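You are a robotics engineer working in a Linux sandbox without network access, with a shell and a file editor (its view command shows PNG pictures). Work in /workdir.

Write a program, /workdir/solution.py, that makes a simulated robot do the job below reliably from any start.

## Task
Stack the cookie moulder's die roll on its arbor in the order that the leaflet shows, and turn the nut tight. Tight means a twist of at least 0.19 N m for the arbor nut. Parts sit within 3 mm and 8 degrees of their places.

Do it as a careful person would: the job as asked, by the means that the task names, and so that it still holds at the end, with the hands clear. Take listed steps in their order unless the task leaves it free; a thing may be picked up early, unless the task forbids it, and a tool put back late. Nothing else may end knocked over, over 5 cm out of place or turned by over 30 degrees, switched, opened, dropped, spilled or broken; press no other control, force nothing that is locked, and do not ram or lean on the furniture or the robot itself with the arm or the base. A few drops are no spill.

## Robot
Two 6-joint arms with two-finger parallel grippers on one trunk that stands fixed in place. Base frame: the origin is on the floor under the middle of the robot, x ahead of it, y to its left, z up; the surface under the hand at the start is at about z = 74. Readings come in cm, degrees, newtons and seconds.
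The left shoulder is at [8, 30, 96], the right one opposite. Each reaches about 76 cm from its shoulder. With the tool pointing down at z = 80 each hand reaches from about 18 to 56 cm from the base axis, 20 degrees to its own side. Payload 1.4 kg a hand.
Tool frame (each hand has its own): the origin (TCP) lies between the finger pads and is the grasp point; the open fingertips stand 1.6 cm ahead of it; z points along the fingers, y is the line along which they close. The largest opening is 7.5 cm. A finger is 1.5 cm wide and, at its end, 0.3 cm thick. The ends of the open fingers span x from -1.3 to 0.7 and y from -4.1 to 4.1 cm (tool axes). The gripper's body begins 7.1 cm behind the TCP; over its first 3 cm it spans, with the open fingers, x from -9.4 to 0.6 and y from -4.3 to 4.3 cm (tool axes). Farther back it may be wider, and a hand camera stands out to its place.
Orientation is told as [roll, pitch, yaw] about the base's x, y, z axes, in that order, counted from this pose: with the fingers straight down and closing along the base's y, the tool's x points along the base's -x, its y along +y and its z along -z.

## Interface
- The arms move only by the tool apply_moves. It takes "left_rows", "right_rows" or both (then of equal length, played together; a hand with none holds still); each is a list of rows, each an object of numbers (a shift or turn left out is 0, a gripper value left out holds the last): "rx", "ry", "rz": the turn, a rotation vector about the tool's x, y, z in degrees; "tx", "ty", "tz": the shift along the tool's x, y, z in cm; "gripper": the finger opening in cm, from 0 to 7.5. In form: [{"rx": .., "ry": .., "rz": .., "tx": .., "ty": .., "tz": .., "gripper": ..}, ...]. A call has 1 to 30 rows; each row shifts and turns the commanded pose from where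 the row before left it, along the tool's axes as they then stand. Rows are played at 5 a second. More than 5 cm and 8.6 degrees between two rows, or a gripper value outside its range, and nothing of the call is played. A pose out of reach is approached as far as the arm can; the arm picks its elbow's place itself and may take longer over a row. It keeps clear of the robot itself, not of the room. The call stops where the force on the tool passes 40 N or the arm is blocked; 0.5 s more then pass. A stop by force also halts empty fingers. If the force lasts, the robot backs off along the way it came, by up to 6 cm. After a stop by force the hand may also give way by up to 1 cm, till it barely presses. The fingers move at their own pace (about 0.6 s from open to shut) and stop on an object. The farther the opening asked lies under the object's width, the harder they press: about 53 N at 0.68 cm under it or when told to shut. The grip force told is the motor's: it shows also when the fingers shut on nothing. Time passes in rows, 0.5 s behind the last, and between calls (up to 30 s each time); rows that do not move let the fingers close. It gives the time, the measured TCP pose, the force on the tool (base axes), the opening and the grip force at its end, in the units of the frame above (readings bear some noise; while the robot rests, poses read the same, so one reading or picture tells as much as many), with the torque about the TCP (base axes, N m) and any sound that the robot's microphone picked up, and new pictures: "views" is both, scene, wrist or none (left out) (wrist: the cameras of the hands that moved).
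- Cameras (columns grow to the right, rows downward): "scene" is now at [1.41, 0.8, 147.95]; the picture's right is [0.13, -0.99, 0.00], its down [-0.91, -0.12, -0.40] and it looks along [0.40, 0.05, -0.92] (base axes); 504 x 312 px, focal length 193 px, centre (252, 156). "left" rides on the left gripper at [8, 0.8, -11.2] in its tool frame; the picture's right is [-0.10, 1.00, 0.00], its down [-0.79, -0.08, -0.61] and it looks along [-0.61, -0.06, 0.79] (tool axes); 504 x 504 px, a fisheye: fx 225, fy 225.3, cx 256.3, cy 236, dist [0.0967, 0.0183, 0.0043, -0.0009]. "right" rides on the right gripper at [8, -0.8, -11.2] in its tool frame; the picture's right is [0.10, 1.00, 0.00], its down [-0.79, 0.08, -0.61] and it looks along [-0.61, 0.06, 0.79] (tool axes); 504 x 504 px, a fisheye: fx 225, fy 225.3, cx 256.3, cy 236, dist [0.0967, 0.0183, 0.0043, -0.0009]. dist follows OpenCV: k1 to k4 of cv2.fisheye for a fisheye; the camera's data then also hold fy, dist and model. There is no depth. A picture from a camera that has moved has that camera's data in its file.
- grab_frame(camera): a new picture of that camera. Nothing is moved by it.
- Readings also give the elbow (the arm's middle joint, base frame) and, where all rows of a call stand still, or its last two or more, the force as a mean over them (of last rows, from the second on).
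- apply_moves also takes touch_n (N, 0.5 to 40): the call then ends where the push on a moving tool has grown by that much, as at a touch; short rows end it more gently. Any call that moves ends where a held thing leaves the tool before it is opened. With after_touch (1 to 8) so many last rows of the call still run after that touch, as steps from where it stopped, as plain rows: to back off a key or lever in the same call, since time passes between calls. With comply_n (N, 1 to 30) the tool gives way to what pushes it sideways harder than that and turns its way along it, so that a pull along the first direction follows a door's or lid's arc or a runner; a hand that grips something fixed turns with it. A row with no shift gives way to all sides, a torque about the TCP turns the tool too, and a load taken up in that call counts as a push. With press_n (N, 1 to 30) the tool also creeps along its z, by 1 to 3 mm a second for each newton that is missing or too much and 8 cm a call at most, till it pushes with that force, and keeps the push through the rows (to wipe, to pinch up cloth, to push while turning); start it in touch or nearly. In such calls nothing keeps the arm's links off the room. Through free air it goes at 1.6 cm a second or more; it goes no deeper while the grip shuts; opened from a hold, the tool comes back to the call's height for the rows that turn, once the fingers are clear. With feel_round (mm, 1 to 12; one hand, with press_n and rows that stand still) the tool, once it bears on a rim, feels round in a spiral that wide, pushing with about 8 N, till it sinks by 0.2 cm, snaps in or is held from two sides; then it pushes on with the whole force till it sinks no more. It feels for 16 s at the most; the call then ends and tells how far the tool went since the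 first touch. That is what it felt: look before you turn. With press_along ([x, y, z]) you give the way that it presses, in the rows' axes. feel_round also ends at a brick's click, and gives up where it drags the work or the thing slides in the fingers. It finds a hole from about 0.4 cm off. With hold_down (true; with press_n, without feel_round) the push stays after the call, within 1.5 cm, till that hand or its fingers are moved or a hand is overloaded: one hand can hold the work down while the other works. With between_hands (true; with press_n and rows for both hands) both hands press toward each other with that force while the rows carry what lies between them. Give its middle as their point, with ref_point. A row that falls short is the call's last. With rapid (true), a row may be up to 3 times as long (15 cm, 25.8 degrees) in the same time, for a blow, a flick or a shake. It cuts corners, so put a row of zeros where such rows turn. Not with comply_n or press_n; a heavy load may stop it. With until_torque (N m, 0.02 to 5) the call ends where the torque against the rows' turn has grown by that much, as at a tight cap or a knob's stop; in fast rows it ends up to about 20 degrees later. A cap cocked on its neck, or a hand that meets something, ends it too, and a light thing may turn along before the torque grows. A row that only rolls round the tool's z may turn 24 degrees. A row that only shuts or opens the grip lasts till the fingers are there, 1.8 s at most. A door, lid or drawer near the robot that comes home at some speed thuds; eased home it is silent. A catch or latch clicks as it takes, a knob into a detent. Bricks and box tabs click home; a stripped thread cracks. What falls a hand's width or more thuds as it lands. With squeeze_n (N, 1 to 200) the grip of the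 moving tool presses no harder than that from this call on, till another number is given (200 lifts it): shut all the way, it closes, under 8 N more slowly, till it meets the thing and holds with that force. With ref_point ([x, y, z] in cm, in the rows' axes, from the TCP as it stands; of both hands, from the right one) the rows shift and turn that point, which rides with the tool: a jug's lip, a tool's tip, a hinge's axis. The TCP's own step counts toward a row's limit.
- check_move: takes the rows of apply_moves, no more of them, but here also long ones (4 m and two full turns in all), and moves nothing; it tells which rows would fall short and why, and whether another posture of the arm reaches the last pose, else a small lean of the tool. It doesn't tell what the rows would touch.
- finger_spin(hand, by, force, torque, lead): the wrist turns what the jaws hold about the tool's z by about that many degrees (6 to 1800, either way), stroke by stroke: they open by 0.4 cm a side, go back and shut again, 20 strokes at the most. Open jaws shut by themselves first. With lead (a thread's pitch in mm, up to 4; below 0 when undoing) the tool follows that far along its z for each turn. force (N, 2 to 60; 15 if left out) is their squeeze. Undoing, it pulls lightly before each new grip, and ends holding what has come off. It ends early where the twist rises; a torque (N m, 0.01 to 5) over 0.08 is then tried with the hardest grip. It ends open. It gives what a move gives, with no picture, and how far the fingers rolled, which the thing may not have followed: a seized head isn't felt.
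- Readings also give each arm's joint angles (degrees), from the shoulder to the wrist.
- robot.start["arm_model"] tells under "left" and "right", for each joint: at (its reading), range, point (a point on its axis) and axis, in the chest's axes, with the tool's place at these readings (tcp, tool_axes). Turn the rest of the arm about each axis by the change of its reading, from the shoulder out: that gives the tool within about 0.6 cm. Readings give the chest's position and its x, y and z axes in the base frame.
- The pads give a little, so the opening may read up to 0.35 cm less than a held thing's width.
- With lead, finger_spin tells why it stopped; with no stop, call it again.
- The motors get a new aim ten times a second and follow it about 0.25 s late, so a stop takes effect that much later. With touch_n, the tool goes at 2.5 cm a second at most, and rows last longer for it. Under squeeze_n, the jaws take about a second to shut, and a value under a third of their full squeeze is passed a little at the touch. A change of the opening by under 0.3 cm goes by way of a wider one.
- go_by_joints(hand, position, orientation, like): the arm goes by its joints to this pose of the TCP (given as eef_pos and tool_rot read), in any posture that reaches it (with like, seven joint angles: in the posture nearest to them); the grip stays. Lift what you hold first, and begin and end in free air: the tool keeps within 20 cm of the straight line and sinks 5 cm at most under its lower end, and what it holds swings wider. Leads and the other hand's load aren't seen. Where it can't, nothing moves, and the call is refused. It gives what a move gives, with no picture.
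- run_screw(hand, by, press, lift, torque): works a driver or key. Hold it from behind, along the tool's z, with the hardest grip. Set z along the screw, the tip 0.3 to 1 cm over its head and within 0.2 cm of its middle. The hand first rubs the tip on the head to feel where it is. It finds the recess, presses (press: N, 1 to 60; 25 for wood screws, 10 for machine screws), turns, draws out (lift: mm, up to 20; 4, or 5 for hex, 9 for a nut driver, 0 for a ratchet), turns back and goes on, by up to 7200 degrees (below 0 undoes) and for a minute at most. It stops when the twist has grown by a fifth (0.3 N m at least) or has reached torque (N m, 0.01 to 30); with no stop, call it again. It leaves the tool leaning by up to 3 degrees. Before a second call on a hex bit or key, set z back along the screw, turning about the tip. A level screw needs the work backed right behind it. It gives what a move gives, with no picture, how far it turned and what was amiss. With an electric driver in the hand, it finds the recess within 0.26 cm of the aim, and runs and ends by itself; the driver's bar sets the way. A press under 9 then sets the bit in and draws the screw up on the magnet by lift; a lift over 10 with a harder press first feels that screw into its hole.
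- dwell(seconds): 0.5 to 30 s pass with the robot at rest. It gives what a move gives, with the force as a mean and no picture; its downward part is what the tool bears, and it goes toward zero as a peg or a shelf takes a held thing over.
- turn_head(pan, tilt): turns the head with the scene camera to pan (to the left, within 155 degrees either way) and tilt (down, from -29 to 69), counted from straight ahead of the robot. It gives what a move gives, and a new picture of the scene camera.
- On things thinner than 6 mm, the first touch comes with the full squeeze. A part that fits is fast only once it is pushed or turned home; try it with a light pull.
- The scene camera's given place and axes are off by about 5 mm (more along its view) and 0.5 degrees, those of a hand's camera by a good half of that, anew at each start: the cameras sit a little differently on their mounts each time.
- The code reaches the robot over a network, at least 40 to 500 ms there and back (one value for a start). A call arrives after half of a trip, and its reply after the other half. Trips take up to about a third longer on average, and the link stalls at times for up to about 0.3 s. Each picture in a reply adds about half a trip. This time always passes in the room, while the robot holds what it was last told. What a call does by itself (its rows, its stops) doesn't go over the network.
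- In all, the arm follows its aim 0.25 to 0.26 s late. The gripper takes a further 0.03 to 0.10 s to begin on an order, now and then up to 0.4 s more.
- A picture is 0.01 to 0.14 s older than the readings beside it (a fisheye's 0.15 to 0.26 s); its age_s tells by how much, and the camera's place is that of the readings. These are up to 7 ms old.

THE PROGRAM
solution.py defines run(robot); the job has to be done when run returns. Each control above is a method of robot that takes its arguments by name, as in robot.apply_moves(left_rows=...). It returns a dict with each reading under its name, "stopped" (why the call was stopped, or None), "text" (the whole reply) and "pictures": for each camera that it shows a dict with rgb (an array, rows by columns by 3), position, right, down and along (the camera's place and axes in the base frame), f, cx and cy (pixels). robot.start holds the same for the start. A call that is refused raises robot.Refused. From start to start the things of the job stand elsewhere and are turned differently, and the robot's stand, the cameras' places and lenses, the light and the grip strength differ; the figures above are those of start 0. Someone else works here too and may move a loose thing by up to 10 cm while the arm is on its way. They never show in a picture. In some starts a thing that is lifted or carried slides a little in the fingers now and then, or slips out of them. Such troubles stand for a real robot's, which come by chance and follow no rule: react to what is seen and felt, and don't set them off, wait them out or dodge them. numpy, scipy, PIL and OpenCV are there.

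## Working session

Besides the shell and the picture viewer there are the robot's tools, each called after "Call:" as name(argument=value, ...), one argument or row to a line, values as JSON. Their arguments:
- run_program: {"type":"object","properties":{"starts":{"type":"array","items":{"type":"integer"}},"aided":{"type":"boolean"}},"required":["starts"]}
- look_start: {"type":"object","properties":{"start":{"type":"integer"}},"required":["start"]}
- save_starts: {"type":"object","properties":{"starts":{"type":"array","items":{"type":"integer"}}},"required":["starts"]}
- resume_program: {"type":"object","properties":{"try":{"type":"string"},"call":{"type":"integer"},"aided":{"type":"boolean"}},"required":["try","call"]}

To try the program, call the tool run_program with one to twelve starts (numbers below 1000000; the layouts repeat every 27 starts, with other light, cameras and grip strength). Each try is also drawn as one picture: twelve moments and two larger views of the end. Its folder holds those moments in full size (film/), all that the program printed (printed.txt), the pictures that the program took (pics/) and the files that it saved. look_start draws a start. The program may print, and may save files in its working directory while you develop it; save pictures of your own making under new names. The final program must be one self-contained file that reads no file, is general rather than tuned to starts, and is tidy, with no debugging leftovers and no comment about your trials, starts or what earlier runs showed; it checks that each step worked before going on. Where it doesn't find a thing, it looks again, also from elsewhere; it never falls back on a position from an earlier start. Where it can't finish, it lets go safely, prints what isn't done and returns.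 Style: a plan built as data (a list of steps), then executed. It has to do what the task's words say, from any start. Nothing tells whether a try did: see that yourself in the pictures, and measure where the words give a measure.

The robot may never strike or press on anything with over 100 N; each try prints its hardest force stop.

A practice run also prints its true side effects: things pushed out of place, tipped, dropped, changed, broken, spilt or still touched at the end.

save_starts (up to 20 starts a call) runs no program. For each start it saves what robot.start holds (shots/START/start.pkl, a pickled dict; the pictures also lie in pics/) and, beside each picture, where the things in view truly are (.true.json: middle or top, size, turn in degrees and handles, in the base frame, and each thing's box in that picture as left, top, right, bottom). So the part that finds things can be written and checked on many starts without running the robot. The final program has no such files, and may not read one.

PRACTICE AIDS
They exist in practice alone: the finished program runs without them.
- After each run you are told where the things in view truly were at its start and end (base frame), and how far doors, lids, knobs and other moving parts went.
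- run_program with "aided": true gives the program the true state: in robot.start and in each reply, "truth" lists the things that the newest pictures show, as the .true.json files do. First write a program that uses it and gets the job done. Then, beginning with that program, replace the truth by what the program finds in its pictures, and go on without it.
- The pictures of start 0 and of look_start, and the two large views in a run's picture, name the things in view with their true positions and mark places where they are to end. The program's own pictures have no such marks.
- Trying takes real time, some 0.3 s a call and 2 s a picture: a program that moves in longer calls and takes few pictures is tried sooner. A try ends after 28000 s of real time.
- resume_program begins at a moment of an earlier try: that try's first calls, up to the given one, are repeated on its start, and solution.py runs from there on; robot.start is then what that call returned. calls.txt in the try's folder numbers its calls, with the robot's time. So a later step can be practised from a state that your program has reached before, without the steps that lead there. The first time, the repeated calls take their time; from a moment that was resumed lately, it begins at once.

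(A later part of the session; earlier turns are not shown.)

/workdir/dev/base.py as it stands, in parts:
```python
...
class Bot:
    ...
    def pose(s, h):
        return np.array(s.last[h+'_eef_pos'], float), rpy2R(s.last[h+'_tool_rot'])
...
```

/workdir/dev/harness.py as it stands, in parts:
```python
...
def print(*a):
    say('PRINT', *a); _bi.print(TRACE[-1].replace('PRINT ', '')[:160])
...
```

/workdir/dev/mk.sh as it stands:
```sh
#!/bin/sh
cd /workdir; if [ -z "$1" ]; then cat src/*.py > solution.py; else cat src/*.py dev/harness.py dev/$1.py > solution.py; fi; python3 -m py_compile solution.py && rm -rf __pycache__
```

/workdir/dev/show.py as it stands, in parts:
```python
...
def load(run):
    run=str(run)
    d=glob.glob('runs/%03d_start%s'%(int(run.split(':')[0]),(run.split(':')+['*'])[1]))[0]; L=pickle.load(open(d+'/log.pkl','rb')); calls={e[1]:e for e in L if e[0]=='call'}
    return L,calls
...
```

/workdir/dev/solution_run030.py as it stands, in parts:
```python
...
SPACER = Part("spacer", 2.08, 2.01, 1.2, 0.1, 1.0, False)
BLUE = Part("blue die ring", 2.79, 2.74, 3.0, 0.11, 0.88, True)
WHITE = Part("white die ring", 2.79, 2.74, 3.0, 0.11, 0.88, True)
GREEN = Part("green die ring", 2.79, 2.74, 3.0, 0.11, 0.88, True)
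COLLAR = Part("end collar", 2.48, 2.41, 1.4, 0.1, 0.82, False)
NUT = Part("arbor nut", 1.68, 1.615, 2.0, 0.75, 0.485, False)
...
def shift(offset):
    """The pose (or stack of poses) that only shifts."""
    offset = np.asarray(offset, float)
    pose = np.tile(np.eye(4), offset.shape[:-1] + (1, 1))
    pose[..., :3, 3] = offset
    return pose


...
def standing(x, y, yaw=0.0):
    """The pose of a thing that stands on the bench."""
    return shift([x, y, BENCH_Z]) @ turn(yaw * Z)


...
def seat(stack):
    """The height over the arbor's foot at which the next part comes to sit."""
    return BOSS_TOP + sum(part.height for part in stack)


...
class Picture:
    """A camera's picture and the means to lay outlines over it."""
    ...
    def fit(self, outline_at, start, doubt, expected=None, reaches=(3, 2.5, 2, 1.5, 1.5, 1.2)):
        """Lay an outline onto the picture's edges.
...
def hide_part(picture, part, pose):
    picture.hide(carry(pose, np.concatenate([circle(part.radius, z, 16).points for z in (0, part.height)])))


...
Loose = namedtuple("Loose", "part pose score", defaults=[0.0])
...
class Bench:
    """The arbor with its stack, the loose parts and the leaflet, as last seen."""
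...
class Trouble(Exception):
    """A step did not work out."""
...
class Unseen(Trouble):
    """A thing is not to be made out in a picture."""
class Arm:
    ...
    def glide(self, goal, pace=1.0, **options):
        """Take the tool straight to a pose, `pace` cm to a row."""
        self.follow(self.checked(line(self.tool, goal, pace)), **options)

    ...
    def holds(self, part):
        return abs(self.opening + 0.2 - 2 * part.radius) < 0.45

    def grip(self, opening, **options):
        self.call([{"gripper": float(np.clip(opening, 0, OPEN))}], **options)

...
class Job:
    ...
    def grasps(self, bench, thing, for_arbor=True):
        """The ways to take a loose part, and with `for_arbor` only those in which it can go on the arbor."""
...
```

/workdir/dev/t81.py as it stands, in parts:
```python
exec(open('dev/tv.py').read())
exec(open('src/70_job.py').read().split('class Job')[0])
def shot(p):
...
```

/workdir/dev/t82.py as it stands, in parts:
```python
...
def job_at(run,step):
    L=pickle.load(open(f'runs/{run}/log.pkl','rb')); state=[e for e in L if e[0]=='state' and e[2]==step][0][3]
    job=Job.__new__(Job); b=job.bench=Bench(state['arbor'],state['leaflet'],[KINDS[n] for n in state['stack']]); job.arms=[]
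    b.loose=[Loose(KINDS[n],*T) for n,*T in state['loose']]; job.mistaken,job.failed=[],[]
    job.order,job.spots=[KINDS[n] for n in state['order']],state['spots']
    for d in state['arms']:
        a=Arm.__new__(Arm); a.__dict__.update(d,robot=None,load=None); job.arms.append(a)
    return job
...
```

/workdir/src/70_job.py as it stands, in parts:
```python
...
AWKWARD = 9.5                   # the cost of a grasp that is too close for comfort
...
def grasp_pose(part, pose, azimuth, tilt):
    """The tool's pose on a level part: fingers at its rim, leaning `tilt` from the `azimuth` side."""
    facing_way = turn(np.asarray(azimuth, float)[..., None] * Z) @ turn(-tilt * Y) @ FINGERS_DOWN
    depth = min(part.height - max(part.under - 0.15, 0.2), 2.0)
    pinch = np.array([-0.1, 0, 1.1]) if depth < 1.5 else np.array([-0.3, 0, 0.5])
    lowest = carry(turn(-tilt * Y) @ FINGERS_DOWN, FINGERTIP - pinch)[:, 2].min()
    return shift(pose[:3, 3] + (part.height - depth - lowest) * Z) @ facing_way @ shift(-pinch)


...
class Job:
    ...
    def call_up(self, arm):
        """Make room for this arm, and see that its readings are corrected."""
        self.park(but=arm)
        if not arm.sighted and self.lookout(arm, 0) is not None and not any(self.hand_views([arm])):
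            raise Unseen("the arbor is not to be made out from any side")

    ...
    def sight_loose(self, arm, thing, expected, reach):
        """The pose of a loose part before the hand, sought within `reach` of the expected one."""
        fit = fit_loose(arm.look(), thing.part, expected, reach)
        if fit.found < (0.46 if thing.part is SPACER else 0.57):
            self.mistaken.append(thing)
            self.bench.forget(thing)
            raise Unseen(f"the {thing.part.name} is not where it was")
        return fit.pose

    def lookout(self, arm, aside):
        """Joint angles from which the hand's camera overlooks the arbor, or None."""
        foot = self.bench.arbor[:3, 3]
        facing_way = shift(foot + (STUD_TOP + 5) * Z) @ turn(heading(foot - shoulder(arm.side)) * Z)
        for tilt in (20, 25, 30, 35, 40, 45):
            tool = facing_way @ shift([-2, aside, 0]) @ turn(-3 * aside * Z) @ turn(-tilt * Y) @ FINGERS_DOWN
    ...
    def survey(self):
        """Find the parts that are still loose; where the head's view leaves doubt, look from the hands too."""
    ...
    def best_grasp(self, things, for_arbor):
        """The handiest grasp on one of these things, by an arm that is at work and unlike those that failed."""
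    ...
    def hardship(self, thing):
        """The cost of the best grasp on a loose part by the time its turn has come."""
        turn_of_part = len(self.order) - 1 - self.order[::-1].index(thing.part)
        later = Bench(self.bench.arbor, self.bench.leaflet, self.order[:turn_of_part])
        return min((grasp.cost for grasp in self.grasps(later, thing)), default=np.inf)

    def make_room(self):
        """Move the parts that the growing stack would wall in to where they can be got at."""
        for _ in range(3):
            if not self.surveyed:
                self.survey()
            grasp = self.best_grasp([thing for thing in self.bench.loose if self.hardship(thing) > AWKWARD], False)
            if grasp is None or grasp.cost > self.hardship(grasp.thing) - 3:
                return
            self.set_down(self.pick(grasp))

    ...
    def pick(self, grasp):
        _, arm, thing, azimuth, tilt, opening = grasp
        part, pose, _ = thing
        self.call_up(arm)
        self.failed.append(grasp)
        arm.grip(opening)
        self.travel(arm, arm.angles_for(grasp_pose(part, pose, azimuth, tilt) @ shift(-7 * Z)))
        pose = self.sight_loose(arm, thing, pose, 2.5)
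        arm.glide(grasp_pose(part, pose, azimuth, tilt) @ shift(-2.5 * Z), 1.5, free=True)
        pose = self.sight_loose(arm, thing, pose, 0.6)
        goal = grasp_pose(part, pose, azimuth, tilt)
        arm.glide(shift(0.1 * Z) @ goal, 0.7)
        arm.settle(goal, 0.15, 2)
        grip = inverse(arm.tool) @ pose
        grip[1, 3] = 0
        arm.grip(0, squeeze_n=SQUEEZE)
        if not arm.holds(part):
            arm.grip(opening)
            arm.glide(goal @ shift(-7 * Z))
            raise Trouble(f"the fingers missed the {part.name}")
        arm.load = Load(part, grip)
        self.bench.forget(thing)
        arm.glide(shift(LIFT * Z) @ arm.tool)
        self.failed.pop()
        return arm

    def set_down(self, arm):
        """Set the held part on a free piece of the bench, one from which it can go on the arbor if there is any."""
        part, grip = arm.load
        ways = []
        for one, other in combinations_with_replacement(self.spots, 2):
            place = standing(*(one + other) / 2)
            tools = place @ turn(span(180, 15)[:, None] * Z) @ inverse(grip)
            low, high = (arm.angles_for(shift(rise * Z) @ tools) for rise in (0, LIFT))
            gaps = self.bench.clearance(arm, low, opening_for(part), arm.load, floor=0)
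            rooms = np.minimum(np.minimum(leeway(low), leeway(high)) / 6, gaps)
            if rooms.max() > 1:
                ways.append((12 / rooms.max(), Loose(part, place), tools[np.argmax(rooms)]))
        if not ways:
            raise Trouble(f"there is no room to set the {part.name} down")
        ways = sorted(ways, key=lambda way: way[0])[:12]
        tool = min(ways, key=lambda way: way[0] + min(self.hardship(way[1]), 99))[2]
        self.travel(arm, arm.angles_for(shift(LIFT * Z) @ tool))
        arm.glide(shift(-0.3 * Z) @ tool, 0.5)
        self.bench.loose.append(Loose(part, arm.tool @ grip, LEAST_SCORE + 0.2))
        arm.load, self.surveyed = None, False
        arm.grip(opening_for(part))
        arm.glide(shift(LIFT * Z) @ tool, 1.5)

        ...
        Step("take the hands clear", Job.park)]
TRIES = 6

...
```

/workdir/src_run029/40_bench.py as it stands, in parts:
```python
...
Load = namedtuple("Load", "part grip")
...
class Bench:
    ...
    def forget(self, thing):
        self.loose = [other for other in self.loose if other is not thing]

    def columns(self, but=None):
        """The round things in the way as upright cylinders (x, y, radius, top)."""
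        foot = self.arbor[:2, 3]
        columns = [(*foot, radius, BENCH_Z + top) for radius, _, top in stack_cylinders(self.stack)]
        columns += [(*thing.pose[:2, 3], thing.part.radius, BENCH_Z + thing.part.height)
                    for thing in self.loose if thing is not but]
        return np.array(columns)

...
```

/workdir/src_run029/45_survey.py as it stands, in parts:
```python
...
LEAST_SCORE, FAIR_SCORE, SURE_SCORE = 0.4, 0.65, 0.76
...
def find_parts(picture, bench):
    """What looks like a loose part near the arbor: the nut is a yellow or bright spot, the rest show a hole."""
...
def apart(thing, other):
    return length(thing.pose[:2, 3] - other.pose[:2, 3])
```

```bash
cd /workdir; cat src/45_survey.py | sed -n '95,164p'; cat > dev/fresh.py <<'E'


_run2 = run
def run(robot):
    robot.start.update(robot.apply_moves(left_rows=[{}], right_rows=[{}], views="both"))
    _run2(robot)
E
cat > dev/t83.py <<'E'
exec(open('dev/t82.py').read().split("if __name")[0])
import json
from PIL import Image
def shot(p):
    j=json.load(open(p+'.json')); j['rgb']=np.array(Image.open(p+'.png').convert('RGB')); return j
P='runs/031_start831/pics/'
job=job_at('032_start831',9); b=job.bench
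for n in ('033','053','072','239','248'):
    p=Picture(shot(P+n+'_scene')); bb=Bench(b.arbor,b.leaflet,b.stack if int(n)>200 else [])
    for count, part in enumerate(bb.stack): hide_part(p, part, b.arbor @ shift(seat(bb.stack[:count]) * Z))
    print(n,[(t.part.name[:5],'%.2f'%t.score,t.pose[:2,3].round(1)) for t in find_parts(p,bb) if t.pose[0,3]>60 and t.part is SPACER])
off=b.arbor[:2,3]-[52,6]
for x in (64,65,66):
  for y in (5,6,7,8):
    t=Loose(SPACER,standing(*(np.array([x,y])+off))); b.loose=[x for x in b.loose if x.part is not SPACER]+[t]
    G=list(job.grasps(b,t,True)); print(x,y,[(a.side,'%.1f'%min([g.cost for g in G if g.arm is a],default=99)) for a in job.arms])
E
python3 dev/t83.py; python3 dev/sheet.py runs/031_start831/pics/{226_left,243_right,252_right,261_right,277_right,279_right}.png -c 3 -s 0.8 -o v/a.png
```

```text
    return {number: shown.get(number, WHITE) for number in RING_PANELS}


def find_parts(picture, bench):
    """What looks like a loose part near the arbor: the nut is a yellow or bright spot, the rest show a hole."""
    foot = bench.arbor[:3, 3]
    colours, points = bench_map(picture, foot[0] + span(48, CELL), foot[1] + span(48, CELL), 2.0)
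    behind, aside, _ = np.moveaxis(carry(inverse(bench.leaflet), points), -1, 0)
    away = length((points - foot)[..., :2])
    allowed = (away < 48) & (behind < np.where(np.abs(aside) < 21.5, -0.5, 8)) & picture.sees(points)
    bare = np.median(colours[allowed & (away < 20)], 0)
    grey = cv2.GaussianBlur(colours.max(-1), (0, 0), 0.8)
    cues = [(round_about(grey, 1.3)[3] - grey, 45, (GEAR, SPACER, BLUE, WHITE, GREEN, COLLAR))]
    for shine, count in ((np.maximum(tint(colours - bare)[NUT], 0), 6), (grey, 20)):
        cues.append((cv2.GaussianBlur(shine, (0, 0), 3) - round_about(shine, 2.6)[8], count, (NUT,)))
    found = []
    for cue, count, parts in cues:
        for row, column in peaks(np.where(allowed, cue, -1), count):
            sight = points[row, column] - picture.pose[:3, 3]
            for part in parts:
                pose = standing(*(points[row, column] + sight * (part.height - 2.0) / sight[2])[:2])
                poses = pose @ shift(grid(span(0.625, 0.125), span(0.625, 0.125), [0]))
                edges = picture.scores(part_outline(part, picture.eye(pose), turned=False), poses, 0.5)
                pose = poses[np.argmax(edges)]
                if length(pose[:2, 3] - foot[:2]) > 3.5:
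                    score = edges.max() + likeness(picture, part, pose, bare) + min(cue[row, column], 0.3)
                    found.append(Loose(part, pose, score))
    return found


def round_about(values, radius):
    """For each cell of a map, twelve values on a circle round it, from the least up."""
    steps = np.round(corners_round(radius / CELL, np.arange(0, 360, 30), 0)[:, :2]).astype(int)
    return np.sort([np.roll(values, step, (0, 1)) for step in steps], 0)


def likeness(picture, part, pose, bare):
    """How well the colours of a face and of the bench round it fit this part (0 at best)."""
    face, around = (np.log(picture.colours(carry(pose, corners_round(radius, np.arange(0, 360, 15), z))) + 12) - bare
                    for radius, z in (((part.face + part.bore) / 2 + 0.1, part.height), (part.radius + 1.6, 0.5)))
    tints, light = tint(np.median(face, 0)), np.median(face) - np.median(around)
    if part is NUT:
        miss = max(0.25 - tints[NUT], 0)
    elif part in tints:
        miss = 2 * max(0.35 - tints[part], 0)
    else:
        miss = 2 * max(max(tints.values()) - 0.15, 0) + 2 * max(
            {GEAR: light + 0.2, SPACER: -0.3 - light, WHITE: 0.25 - light}[part], 0)
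    return -miss - 2 * max(np.median(np.ptp(around, axis=1)) - 0.12, 0)


def choose_parts(sightings, wanted):
    """The sightings that best make up the wanted parts, no two in one place."""
    places = []
    for thing in sorted(sightings, key=lambda thing: -thing.score):
        if thing.score > LEAST_SCORE:
            place = next((place for place in places if apart(place[0], thing) < 3.3), None)
            if place:
                place.append(thing)
            else:
                places.append([thing])
    table = [[next((thing for thing in place if thing.part is part), Loose(None, None)) for part in wanted]
             for place in places]
    scores = np.reshape([thing.score for row in table for thing in row], (len(places), len(wanted)))
    chosen = (table[row][column] for row, column in zip(*linear_sum_assignment(-scores)))
    return [thing for thing in chosen if thing.part]


def apart(thing, other):
    return length(thing.pose[:2, 3] - other.pose[:2, 3])
033 [('space', '0.77', array([60.4, 16.7])), ('space', '0.52', array([70. ,  8.3]))]
053 [('space', '0.77', array([60.4, 16.7])), ('space', '0.52', array([70. ,  8.3]))]
072 [('space', '0.77', array([60.2, 16.6])), ('space', '0.51', array([70.6,  7.4]))]
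239 [('space', '0.50', array([70.6,  7.4])), ('space', '-0.03', array([61.8, 39.2])), ('space', '-0.07', array([60.8, 51.4])), ('space', '0.59', array([71.7, 21. ])), ('space', '-0.01', array([63.7, 39.1])), ('space', '0.70', array([70.8, 10.3]))]
248 [('space', '0.51', array([70.6,  7.4])), ('space', '-0.06', array([61.8, 39.2])), ('space', '0.47', array([71.7, 20.8])), ('space', '-0.07', array([63.1, 39.2])), ('space', '0.69', array([70.8, 10.3]))]
64 5 [('left', '11.0'), ('right', '99.0')]
64 6 [('left', '9.4'), ('right', '99.0')]
64 7 [('left', '9.0'), ('right', '99.0')]
64 8 [('left', '8.5'), ('right', '99.0')]
65 5 [('left', '12.6'), ('right', '99.0')]
65 6 [('left', '11.0'), ('right', '99.0')]
65 7 [('left', '10.0'), ('right', '99.0')]
65 8 [('left', '9.0'), ('right', '99.0')]
66 5 [('left', '15.6'), ('right', '99.0')]
66 6 [('left', '13.1'), ('right', '99.0')]
66 7 [('left', '11.9'), ('right', '99.0')]
66 8 [('left', '11.2'), ('right', '99.0')]
```

View /workdir/v/a.png

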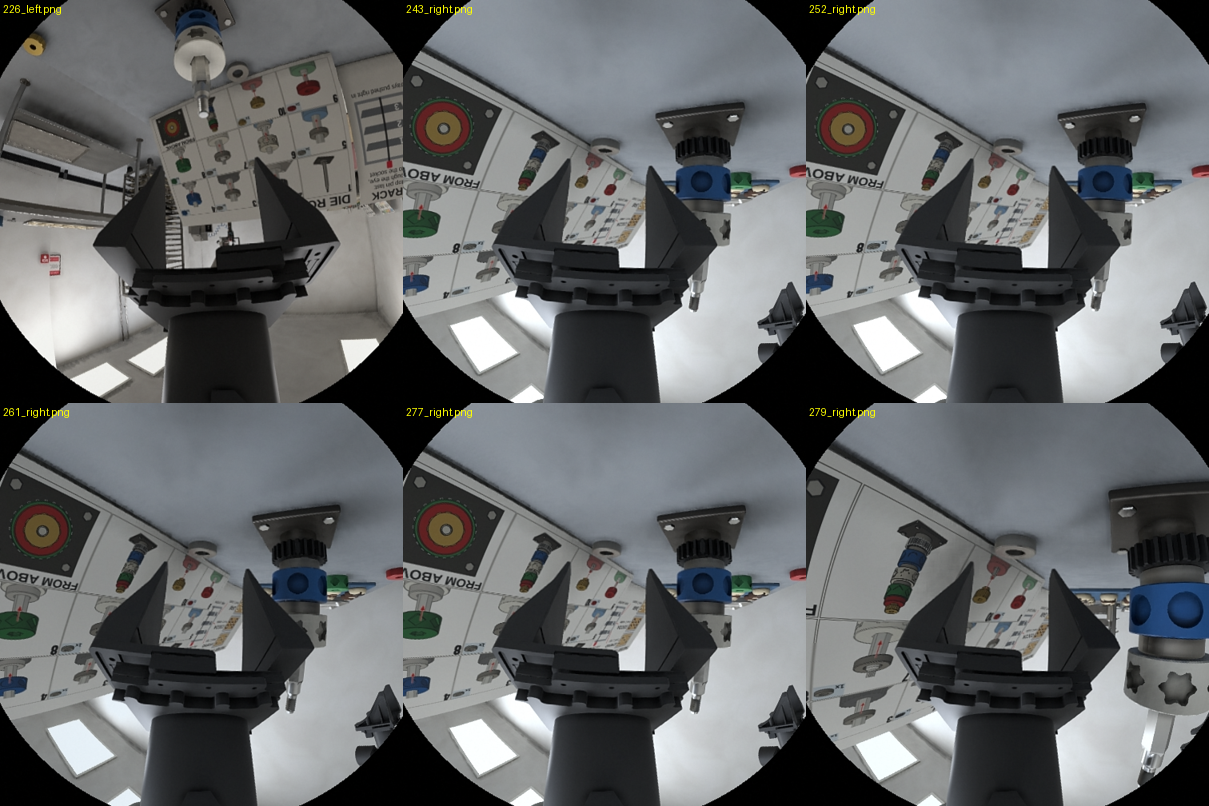

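```bash
cd /workdir; grep -n "_SCORE *=\|_SCORE," src/45_survey.py | head -3; cp -r src dev/src_run031; python3 - <<'E'
import re
def sub(f,a,b):
    s=open(f).read(); assert s.count(a)==1,(f,a,s.count(a)); open(f,'w').write(s.replace(a,b))
J='src/70_job.py'
sub(J,'''    pinch = np.array([-0.1, 0, 1.1]) if depth < 1.5 else np.array([-0.3, 0, 0.5])
''','''    pinch = np.array([0, 0, 0.8]) if depth < 1.5 else np.array([-0.3, 0, 0.5])
''')
sub(J,'''            raise Unseen(f"the {thing.part.name} is not where it was")
        return fit.pose
''','''            raise Unseen(f"the {thing.part.name} is not where it was")
        seen = thing._replace(pose=standing(*fit.pose[:2, 3]))
        if apart(seen, thing) > 2:
            self.bench.forget(thing)
            self.bench.loose.append(seen)
            raise Trouble(f"the {thing.part.name} has shifted and needs another grasp")
        return fit.pose
''')
sub(J,'''        if not arm.holds(part):
            arm.grip(opening)
            arm.glide(goal @ shift(-7 * Z))
            raise Trouble(f"the fingers missed the {part.name}")
        arm.load = Load(part, grip)
        self.bench.forget(thing)
''','''        self.bench.forget(thing)
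        if not arm.holds(part):
            self.bench.presume(part, pose)
            arm.grip(opening)
            arm.glide(goal @ shift(-7 * Z))
            raise Trouble(f"the fingers missed the {part.name}")
        arm.load = Load(part, grip)
''')
sub(J,'''        self.bench.loose.append(Loose(part, arm.tool @ grip, LEAST_SCORE + 0.2))
''','''        self.bench.presume(part, arm.tool @ grip)
''')
sub(J,'TRIES = 6','TRIES = 8')
sub('src/40_bench.py','''    def columns(self, but=None):''','''    def presume(self, part, pose):
        """Keep in mind that a part should lie about here, till a look tells more."""
        self.loose.append(Loose(part, standing(*pose[:2, 3]), LEAST_SCORE + 0.2))

    def columns(self, but=None):''')
E
cat > dev/t84.py <<'E'
import glob,pickle,sys
from multiprocessing import Pool
def world(d):
    g={}; exec(''.join(open(f).read() for f in sorted(glob.glob(d+'/*.py'))),g); return g
W={'old':world('dev/src_run031'),'new':world('src')}
LAY=pickle.load(open('dev/layouts.pkl','rb'))
def one(k):
    import numpy as np
    out=[]
    for bias in (0,2):
      for tag,g in W.items():
        K={p.name:p for p in (g[n] for n in 'GEAR SPACER BLUE WHITE GREEN COLLAR NUT'.split())}
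        S=g['shift']([bias,bias/2,0]); a,l,loose=LAY[k][:3]
        job=g['Job'].__new__(g['Job']); job.bench=b=g['Bench'](S@a,S@l); b.loose=[g['Loose'](K[x[0]],S@x[1]) for x in loose]; job.failed=[]
        job.order=[K[n] for n in ('drive gear','spacer','blue die ring','spacer','white die ring','spacer','green die ring','end collar','arbor nut')]
        job.arms=[]
        for s in ('left','right'):
            A=g['Arm'].__new__(g['Arm']); A.side=s; A.offset=np.zeros(6); A.nudge=np.zeros(3); A.angles=g['PARKED']; job.arms.append(A)
        H=[(job.hardship(t),t) for t in b.loose if t.part.height<2.5]
        res=[]
        for h,t in H:
            if h>9.5:
                gr=job.best_grasp([t],False); res.append('%s%s h%.1f now %s'%(t.part.name[:5],t.pose[:2,3].round(),h,gr and '%.1f'%gr.cost))
        out.append((bias,tag,'%.1f'%max(h for h,_ in H),res))
    return k,out
if __name__=='__main__':
    for k,out in Pool(8).map(one,[k for k in LAY if k<27]):
        if any(o[3] for o in out): print(k,*['\n    %s %s %s'%(o[0],o[1],o[3]) for o in out if o[3]])
E
nproc; time OMP_NUM_THREADS=1 python3 dev/t84.py
```

```text
6:LEAST_SCORE, FAIR_SCORE, SURE_SCORE = 0.4, 0.65, 0.76
2
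4 
    0 old ['space[56. -6.] h9.7 now 5.5'] 
    0 new ['space[56. -6.] h10.2 now 5.3'] 
    2 old ['space[58. -5.] h10.8 now 6.1'] 
    2 new ['space[58. -5.] h11.0 now 6.0']
5 
    0 old ['arbor[60. -5.] h11.4 now 6.5'] 
    0 new ['arbor[60. -5.] h11.4 now 6.4'] 
    2 old ['arbor[62. -4.] h12.3 now 7.0'] 
    2 new ['arbor[62. -4.] h12.4 now 7.0']
6 
    0 old ['space[61.  2.] h23.6 now 9.7'] 
    0 new ['space[61.  2.] h25.8 now 9.6'] 
    2 old ['space[63.  3.] h40.2 now 10.4'] 
    2 new ['space[63.  3.] h38.7 now 10.2']
16 
    0 old ['space[61.  5.] h37.0 now 10.3'] 
    0 new ['space[61.  5.] h42.2 now 10.7', 'space[60. -2.] h9.6 now 6.0'] 
    2 old ['space[63.  6.] hinf now 12.2', 'space[62. -1.] h13.0 now 6.6'] 
    2 new ['space[63.  6.] hinf now 13.1', 'space[62. -1.] h13.6 now 6.7']
21 
    0 old ['space[61.  4.] h13.4 now 7.9'] 
    0 new ['space[61.  4.] h13.9 now 8.1'] 
    2 old ['space[63.  5.] hinf now None'] 
    2 new ['space[63.  5.] hinf now None']
real	0m51.383s
user	1m39.738s
sys	0m1.181s
```

```bash
cd /workdir; python3 - <<'E'
def sub(f,a,b):
    s=open(f).read(); assert s.count(a)==1,(f,a,s.count(a)); open(f,'w').write(s.replace(a,b))
J='src/70_job.py'
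sub(J,'''    def make_room(self):
        """Move the parts that the growing stack would wall in to where they can be got at."""
        for _ in range(3):
            if not self.surveyed:
                self.survey()
            grasp = self.best_grasp([thing for thing in self.bench.loose if self.hardship(thing) > AWKWARD], False)
''','''    def walled_in(self):
        return [thing for thing in self.bench.loose if self.hardship(thing) > AWKWARD]

    def make_room(self):
        """Move the parts that the growing stack would wall in to where they can be got at."""
        for arm in self.arms:
            if not arm.sighted and self.walled_in():
                with suppress(Unseen):
                    self.call_up(arm)
        for _ in range(3):
            if not self.surveyed:
                self.survey()
            grasp = self.best_grasp(self.walled_in(), False)
''')
E
sh dev/mk.sh fresh
```

```text
(no output)
```

Call:
resume_program(
  try="031_start831",
  call=24,
  aided=false,
)

```text
start 831: the program ran to its end; ended at 771 s after 334 calls; force stops 0; side effects: none; picture: runs/034_start831/film.png
truly, at the start (base frame, cm): drive gear middle [34.6, 14.8, 74.8], turned -84.0 degrees; spacer middle [50.2, -3.3, 74.6], turned -11.0 degrees; blue die ring middle [44.2, 16.2, 75.5], turned -103.0 degrees; spacer middle [60.9, 2.5, 74.6], turned 46.0 degrees; white die ring middle [56.5, 15.9, 75.5], turned -163.0 degrees; spacer middle [35.8, 5.9, 74.6], turned -178.0 degrees; green die ring middle [44.5, 31.2, 75.5], turned -79.0 degrees; end collar middle [32.8, 25.6, 74.7], turned 37.0 degrees; arbor nut middle [38.1, -15.9, 75.0], turned -19.0 degrees; striped cookie middle [37.1, 41.1, 75.9], turned 115.0 degrees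; jam cookie middle [43.7, 41.1, 75.8], turned -78.0 degrees; jam cookie middle [49.8, 41.1, 75.8], turned -39.0 degrees; cocoa cookie middle [36.9, 48.1, 75.8], turned -147.0 degrees; cocoa cookie middle [43.6, 48.2, 75.8], turned -169.0 degrees; striped cookie middle [56.4, 41.2, 75.9], turned 71.0 degrees; cocoa cookie middle [50.2, 48.3, 75.8], turned 31.0 degrees
truly, at the end (base frame, cm): drive gear middle [52.0, 6.0, 77.0], turned -90.0 degrees; blue die ring middle [52.0, 6.0, 80.5], turned -91.0 degrees; spacer middle [52.0, 6.0, 86.8], turned 29.0 degrees; white die ring middle [52.0, 6.0, 84.7], turned -149.0 degrees; green die ring middle [52.0, 6.0, 88.9], turned -93.0 degrees; end collar middle [52.0, 6.0, 91.1], turned 49.0 degrees; arbor nut middle [52.0, 6.0, 92.9], turned 10.0 degrees; striped cookie middle [37.1, 41.1, 75.9], turned 115.0 degrees; cocoa cookie middle [36.9, 48.1, 75.8], turned -147.0 degrees; cocoa cookie middle [36.9, 55.1, 75.8], turned 87.0 degrees; jam cookie middle [43.7, 41.1, 75.8], turned -78.0 degrees; cocoa cookie middle [43.6, 48.2, 75.8], turned -169.0 degrees; jam cookie middle [43.5, 55.2, 75.8], turned 31.0 degrees; jam cookie middle [49.8, 41.1, 75.8], turned -39.0 degrees; cocoa cookie middle [50.2, 48.3, 75.8], turned 31.0 degrees; cookie board middle [50.0, 48.2, 74.5], turned -90.0 degrees
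#333 771s The die roll is stacked and its nut is tight.
```

```bash
cd /workdir; grep -E "PICK|SURVEY|PRINT|SET DOWN|grip 0.00" runs/034_start831/trace.txt | cut -c1-210 | head -32; python3 -c "
for L in (21,16,6,5,4): print(L,[s for s in range(860,1000) if s%27==L])"; sh dev/mk.sh none
```

```text
#8 71s SURVEY drive 1.04 [36.3 15.9] space 1.04 [37.4  6.9] white 1.04 [58.5 16.8] end c 0.99 [34.5 26.8] blue  0.96 [45.9 17.2] space 0.93 [52.1 -2.5] green 0.92 [46.3 32.5] arbor 0.88 [ 39.5 -15.1] space 0.51
#10 80s SURVEY space 1.11 [52.  -2.3] white 1.09 [58.3 16.7] drive 1.04 [36.3 15.9] space 1.04 [37.4  6.9] end c 0.99 [34.5 26.8] blue  0.96 [45.9 17.2] space 0.94 [66.5  8. ] green 0.92 [46.3 32.5] arbor 0.91 
#14 100s PICK drive gear [36.32 15.91] left cost 5.70 az -34.93 tilt 35 7.50
#25 126s   grip 0.00 5.64 39.90 F [-0.3 -0.7  2.2]
#43 155s PICK spacer [37.39  6.89] left cost 5.04 az -41.36 tilt 30 6.36
#52 170s   grip 0.00 4.01 38.10 F [-0.4 -0.3  4.2]
#70 199s PICK blue die ring [45.89 17.2 ] left cost 5.24 az -22.79 tilt 35 7.50
#79 214s   grip 0.00 5.50 37.80 F [ 0.7 -0.6 -0.8]
#95 241s PICK spacer [51.97 -2.26] left cost 8.28 az -0.06 tilt 40 6.36
#104 255s   grip 0.00 4.03 37.90 F [-2.2  2.4  0.6]
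#123 283s PICK white die ring [58.26 16.74] left cost 6.25 az -69.24 tilt 35 7.50
#132 299s   grip 0.00 5.50 39.60 F [-0.2  0.4 -0.8]
#160 348s PICK spacer [66.49  8.02] left cost 9.92 az -44.97 tilt 45 6.36
#169 364s   grip 0.00 4.08 40.00 F [-7.7  2.8  2.4]
#199 421s PICK green die ring [46.26 32.49] left cost 5.32 az -1.46 tilt 35 7.50
#208 436s   grip 0.00 5.52 38.90 F [2.5 0.  0.1]
#222 459s PICK end collar [34.53 26.79] left cost 6.25 az -51.43 tilt 35 7.16
#231 475s   grip 0.00 4.87 36.40 F [2.1 0.4 0.5]
#249 505s PICK arbor nut [ 39.76 -14.68] left cost 5.21 az -57.93 tilt 35 5.56
#258 522s   grip 0.00 3.29 36.90 F [ 1.5 -2.4  0.3]
#316 746s   grip 0.00 3.31 39.10 F [ 2.3 -1.6  0.1]
#324 756s   grip 0.00 3.31 39.70 F [ 1.1 -1.8  0.7]
#333 771s PRINT The die roll is stacked and its nut is tight.
21 [885, 912, 939, 966, 993]
16 [880, 907, 934, 961, 988]
6 [870, 897, 924, 951, 978]
5 [869, 896, 923, 950, 977]
4 [868, 895, 922, 949, 976]
```

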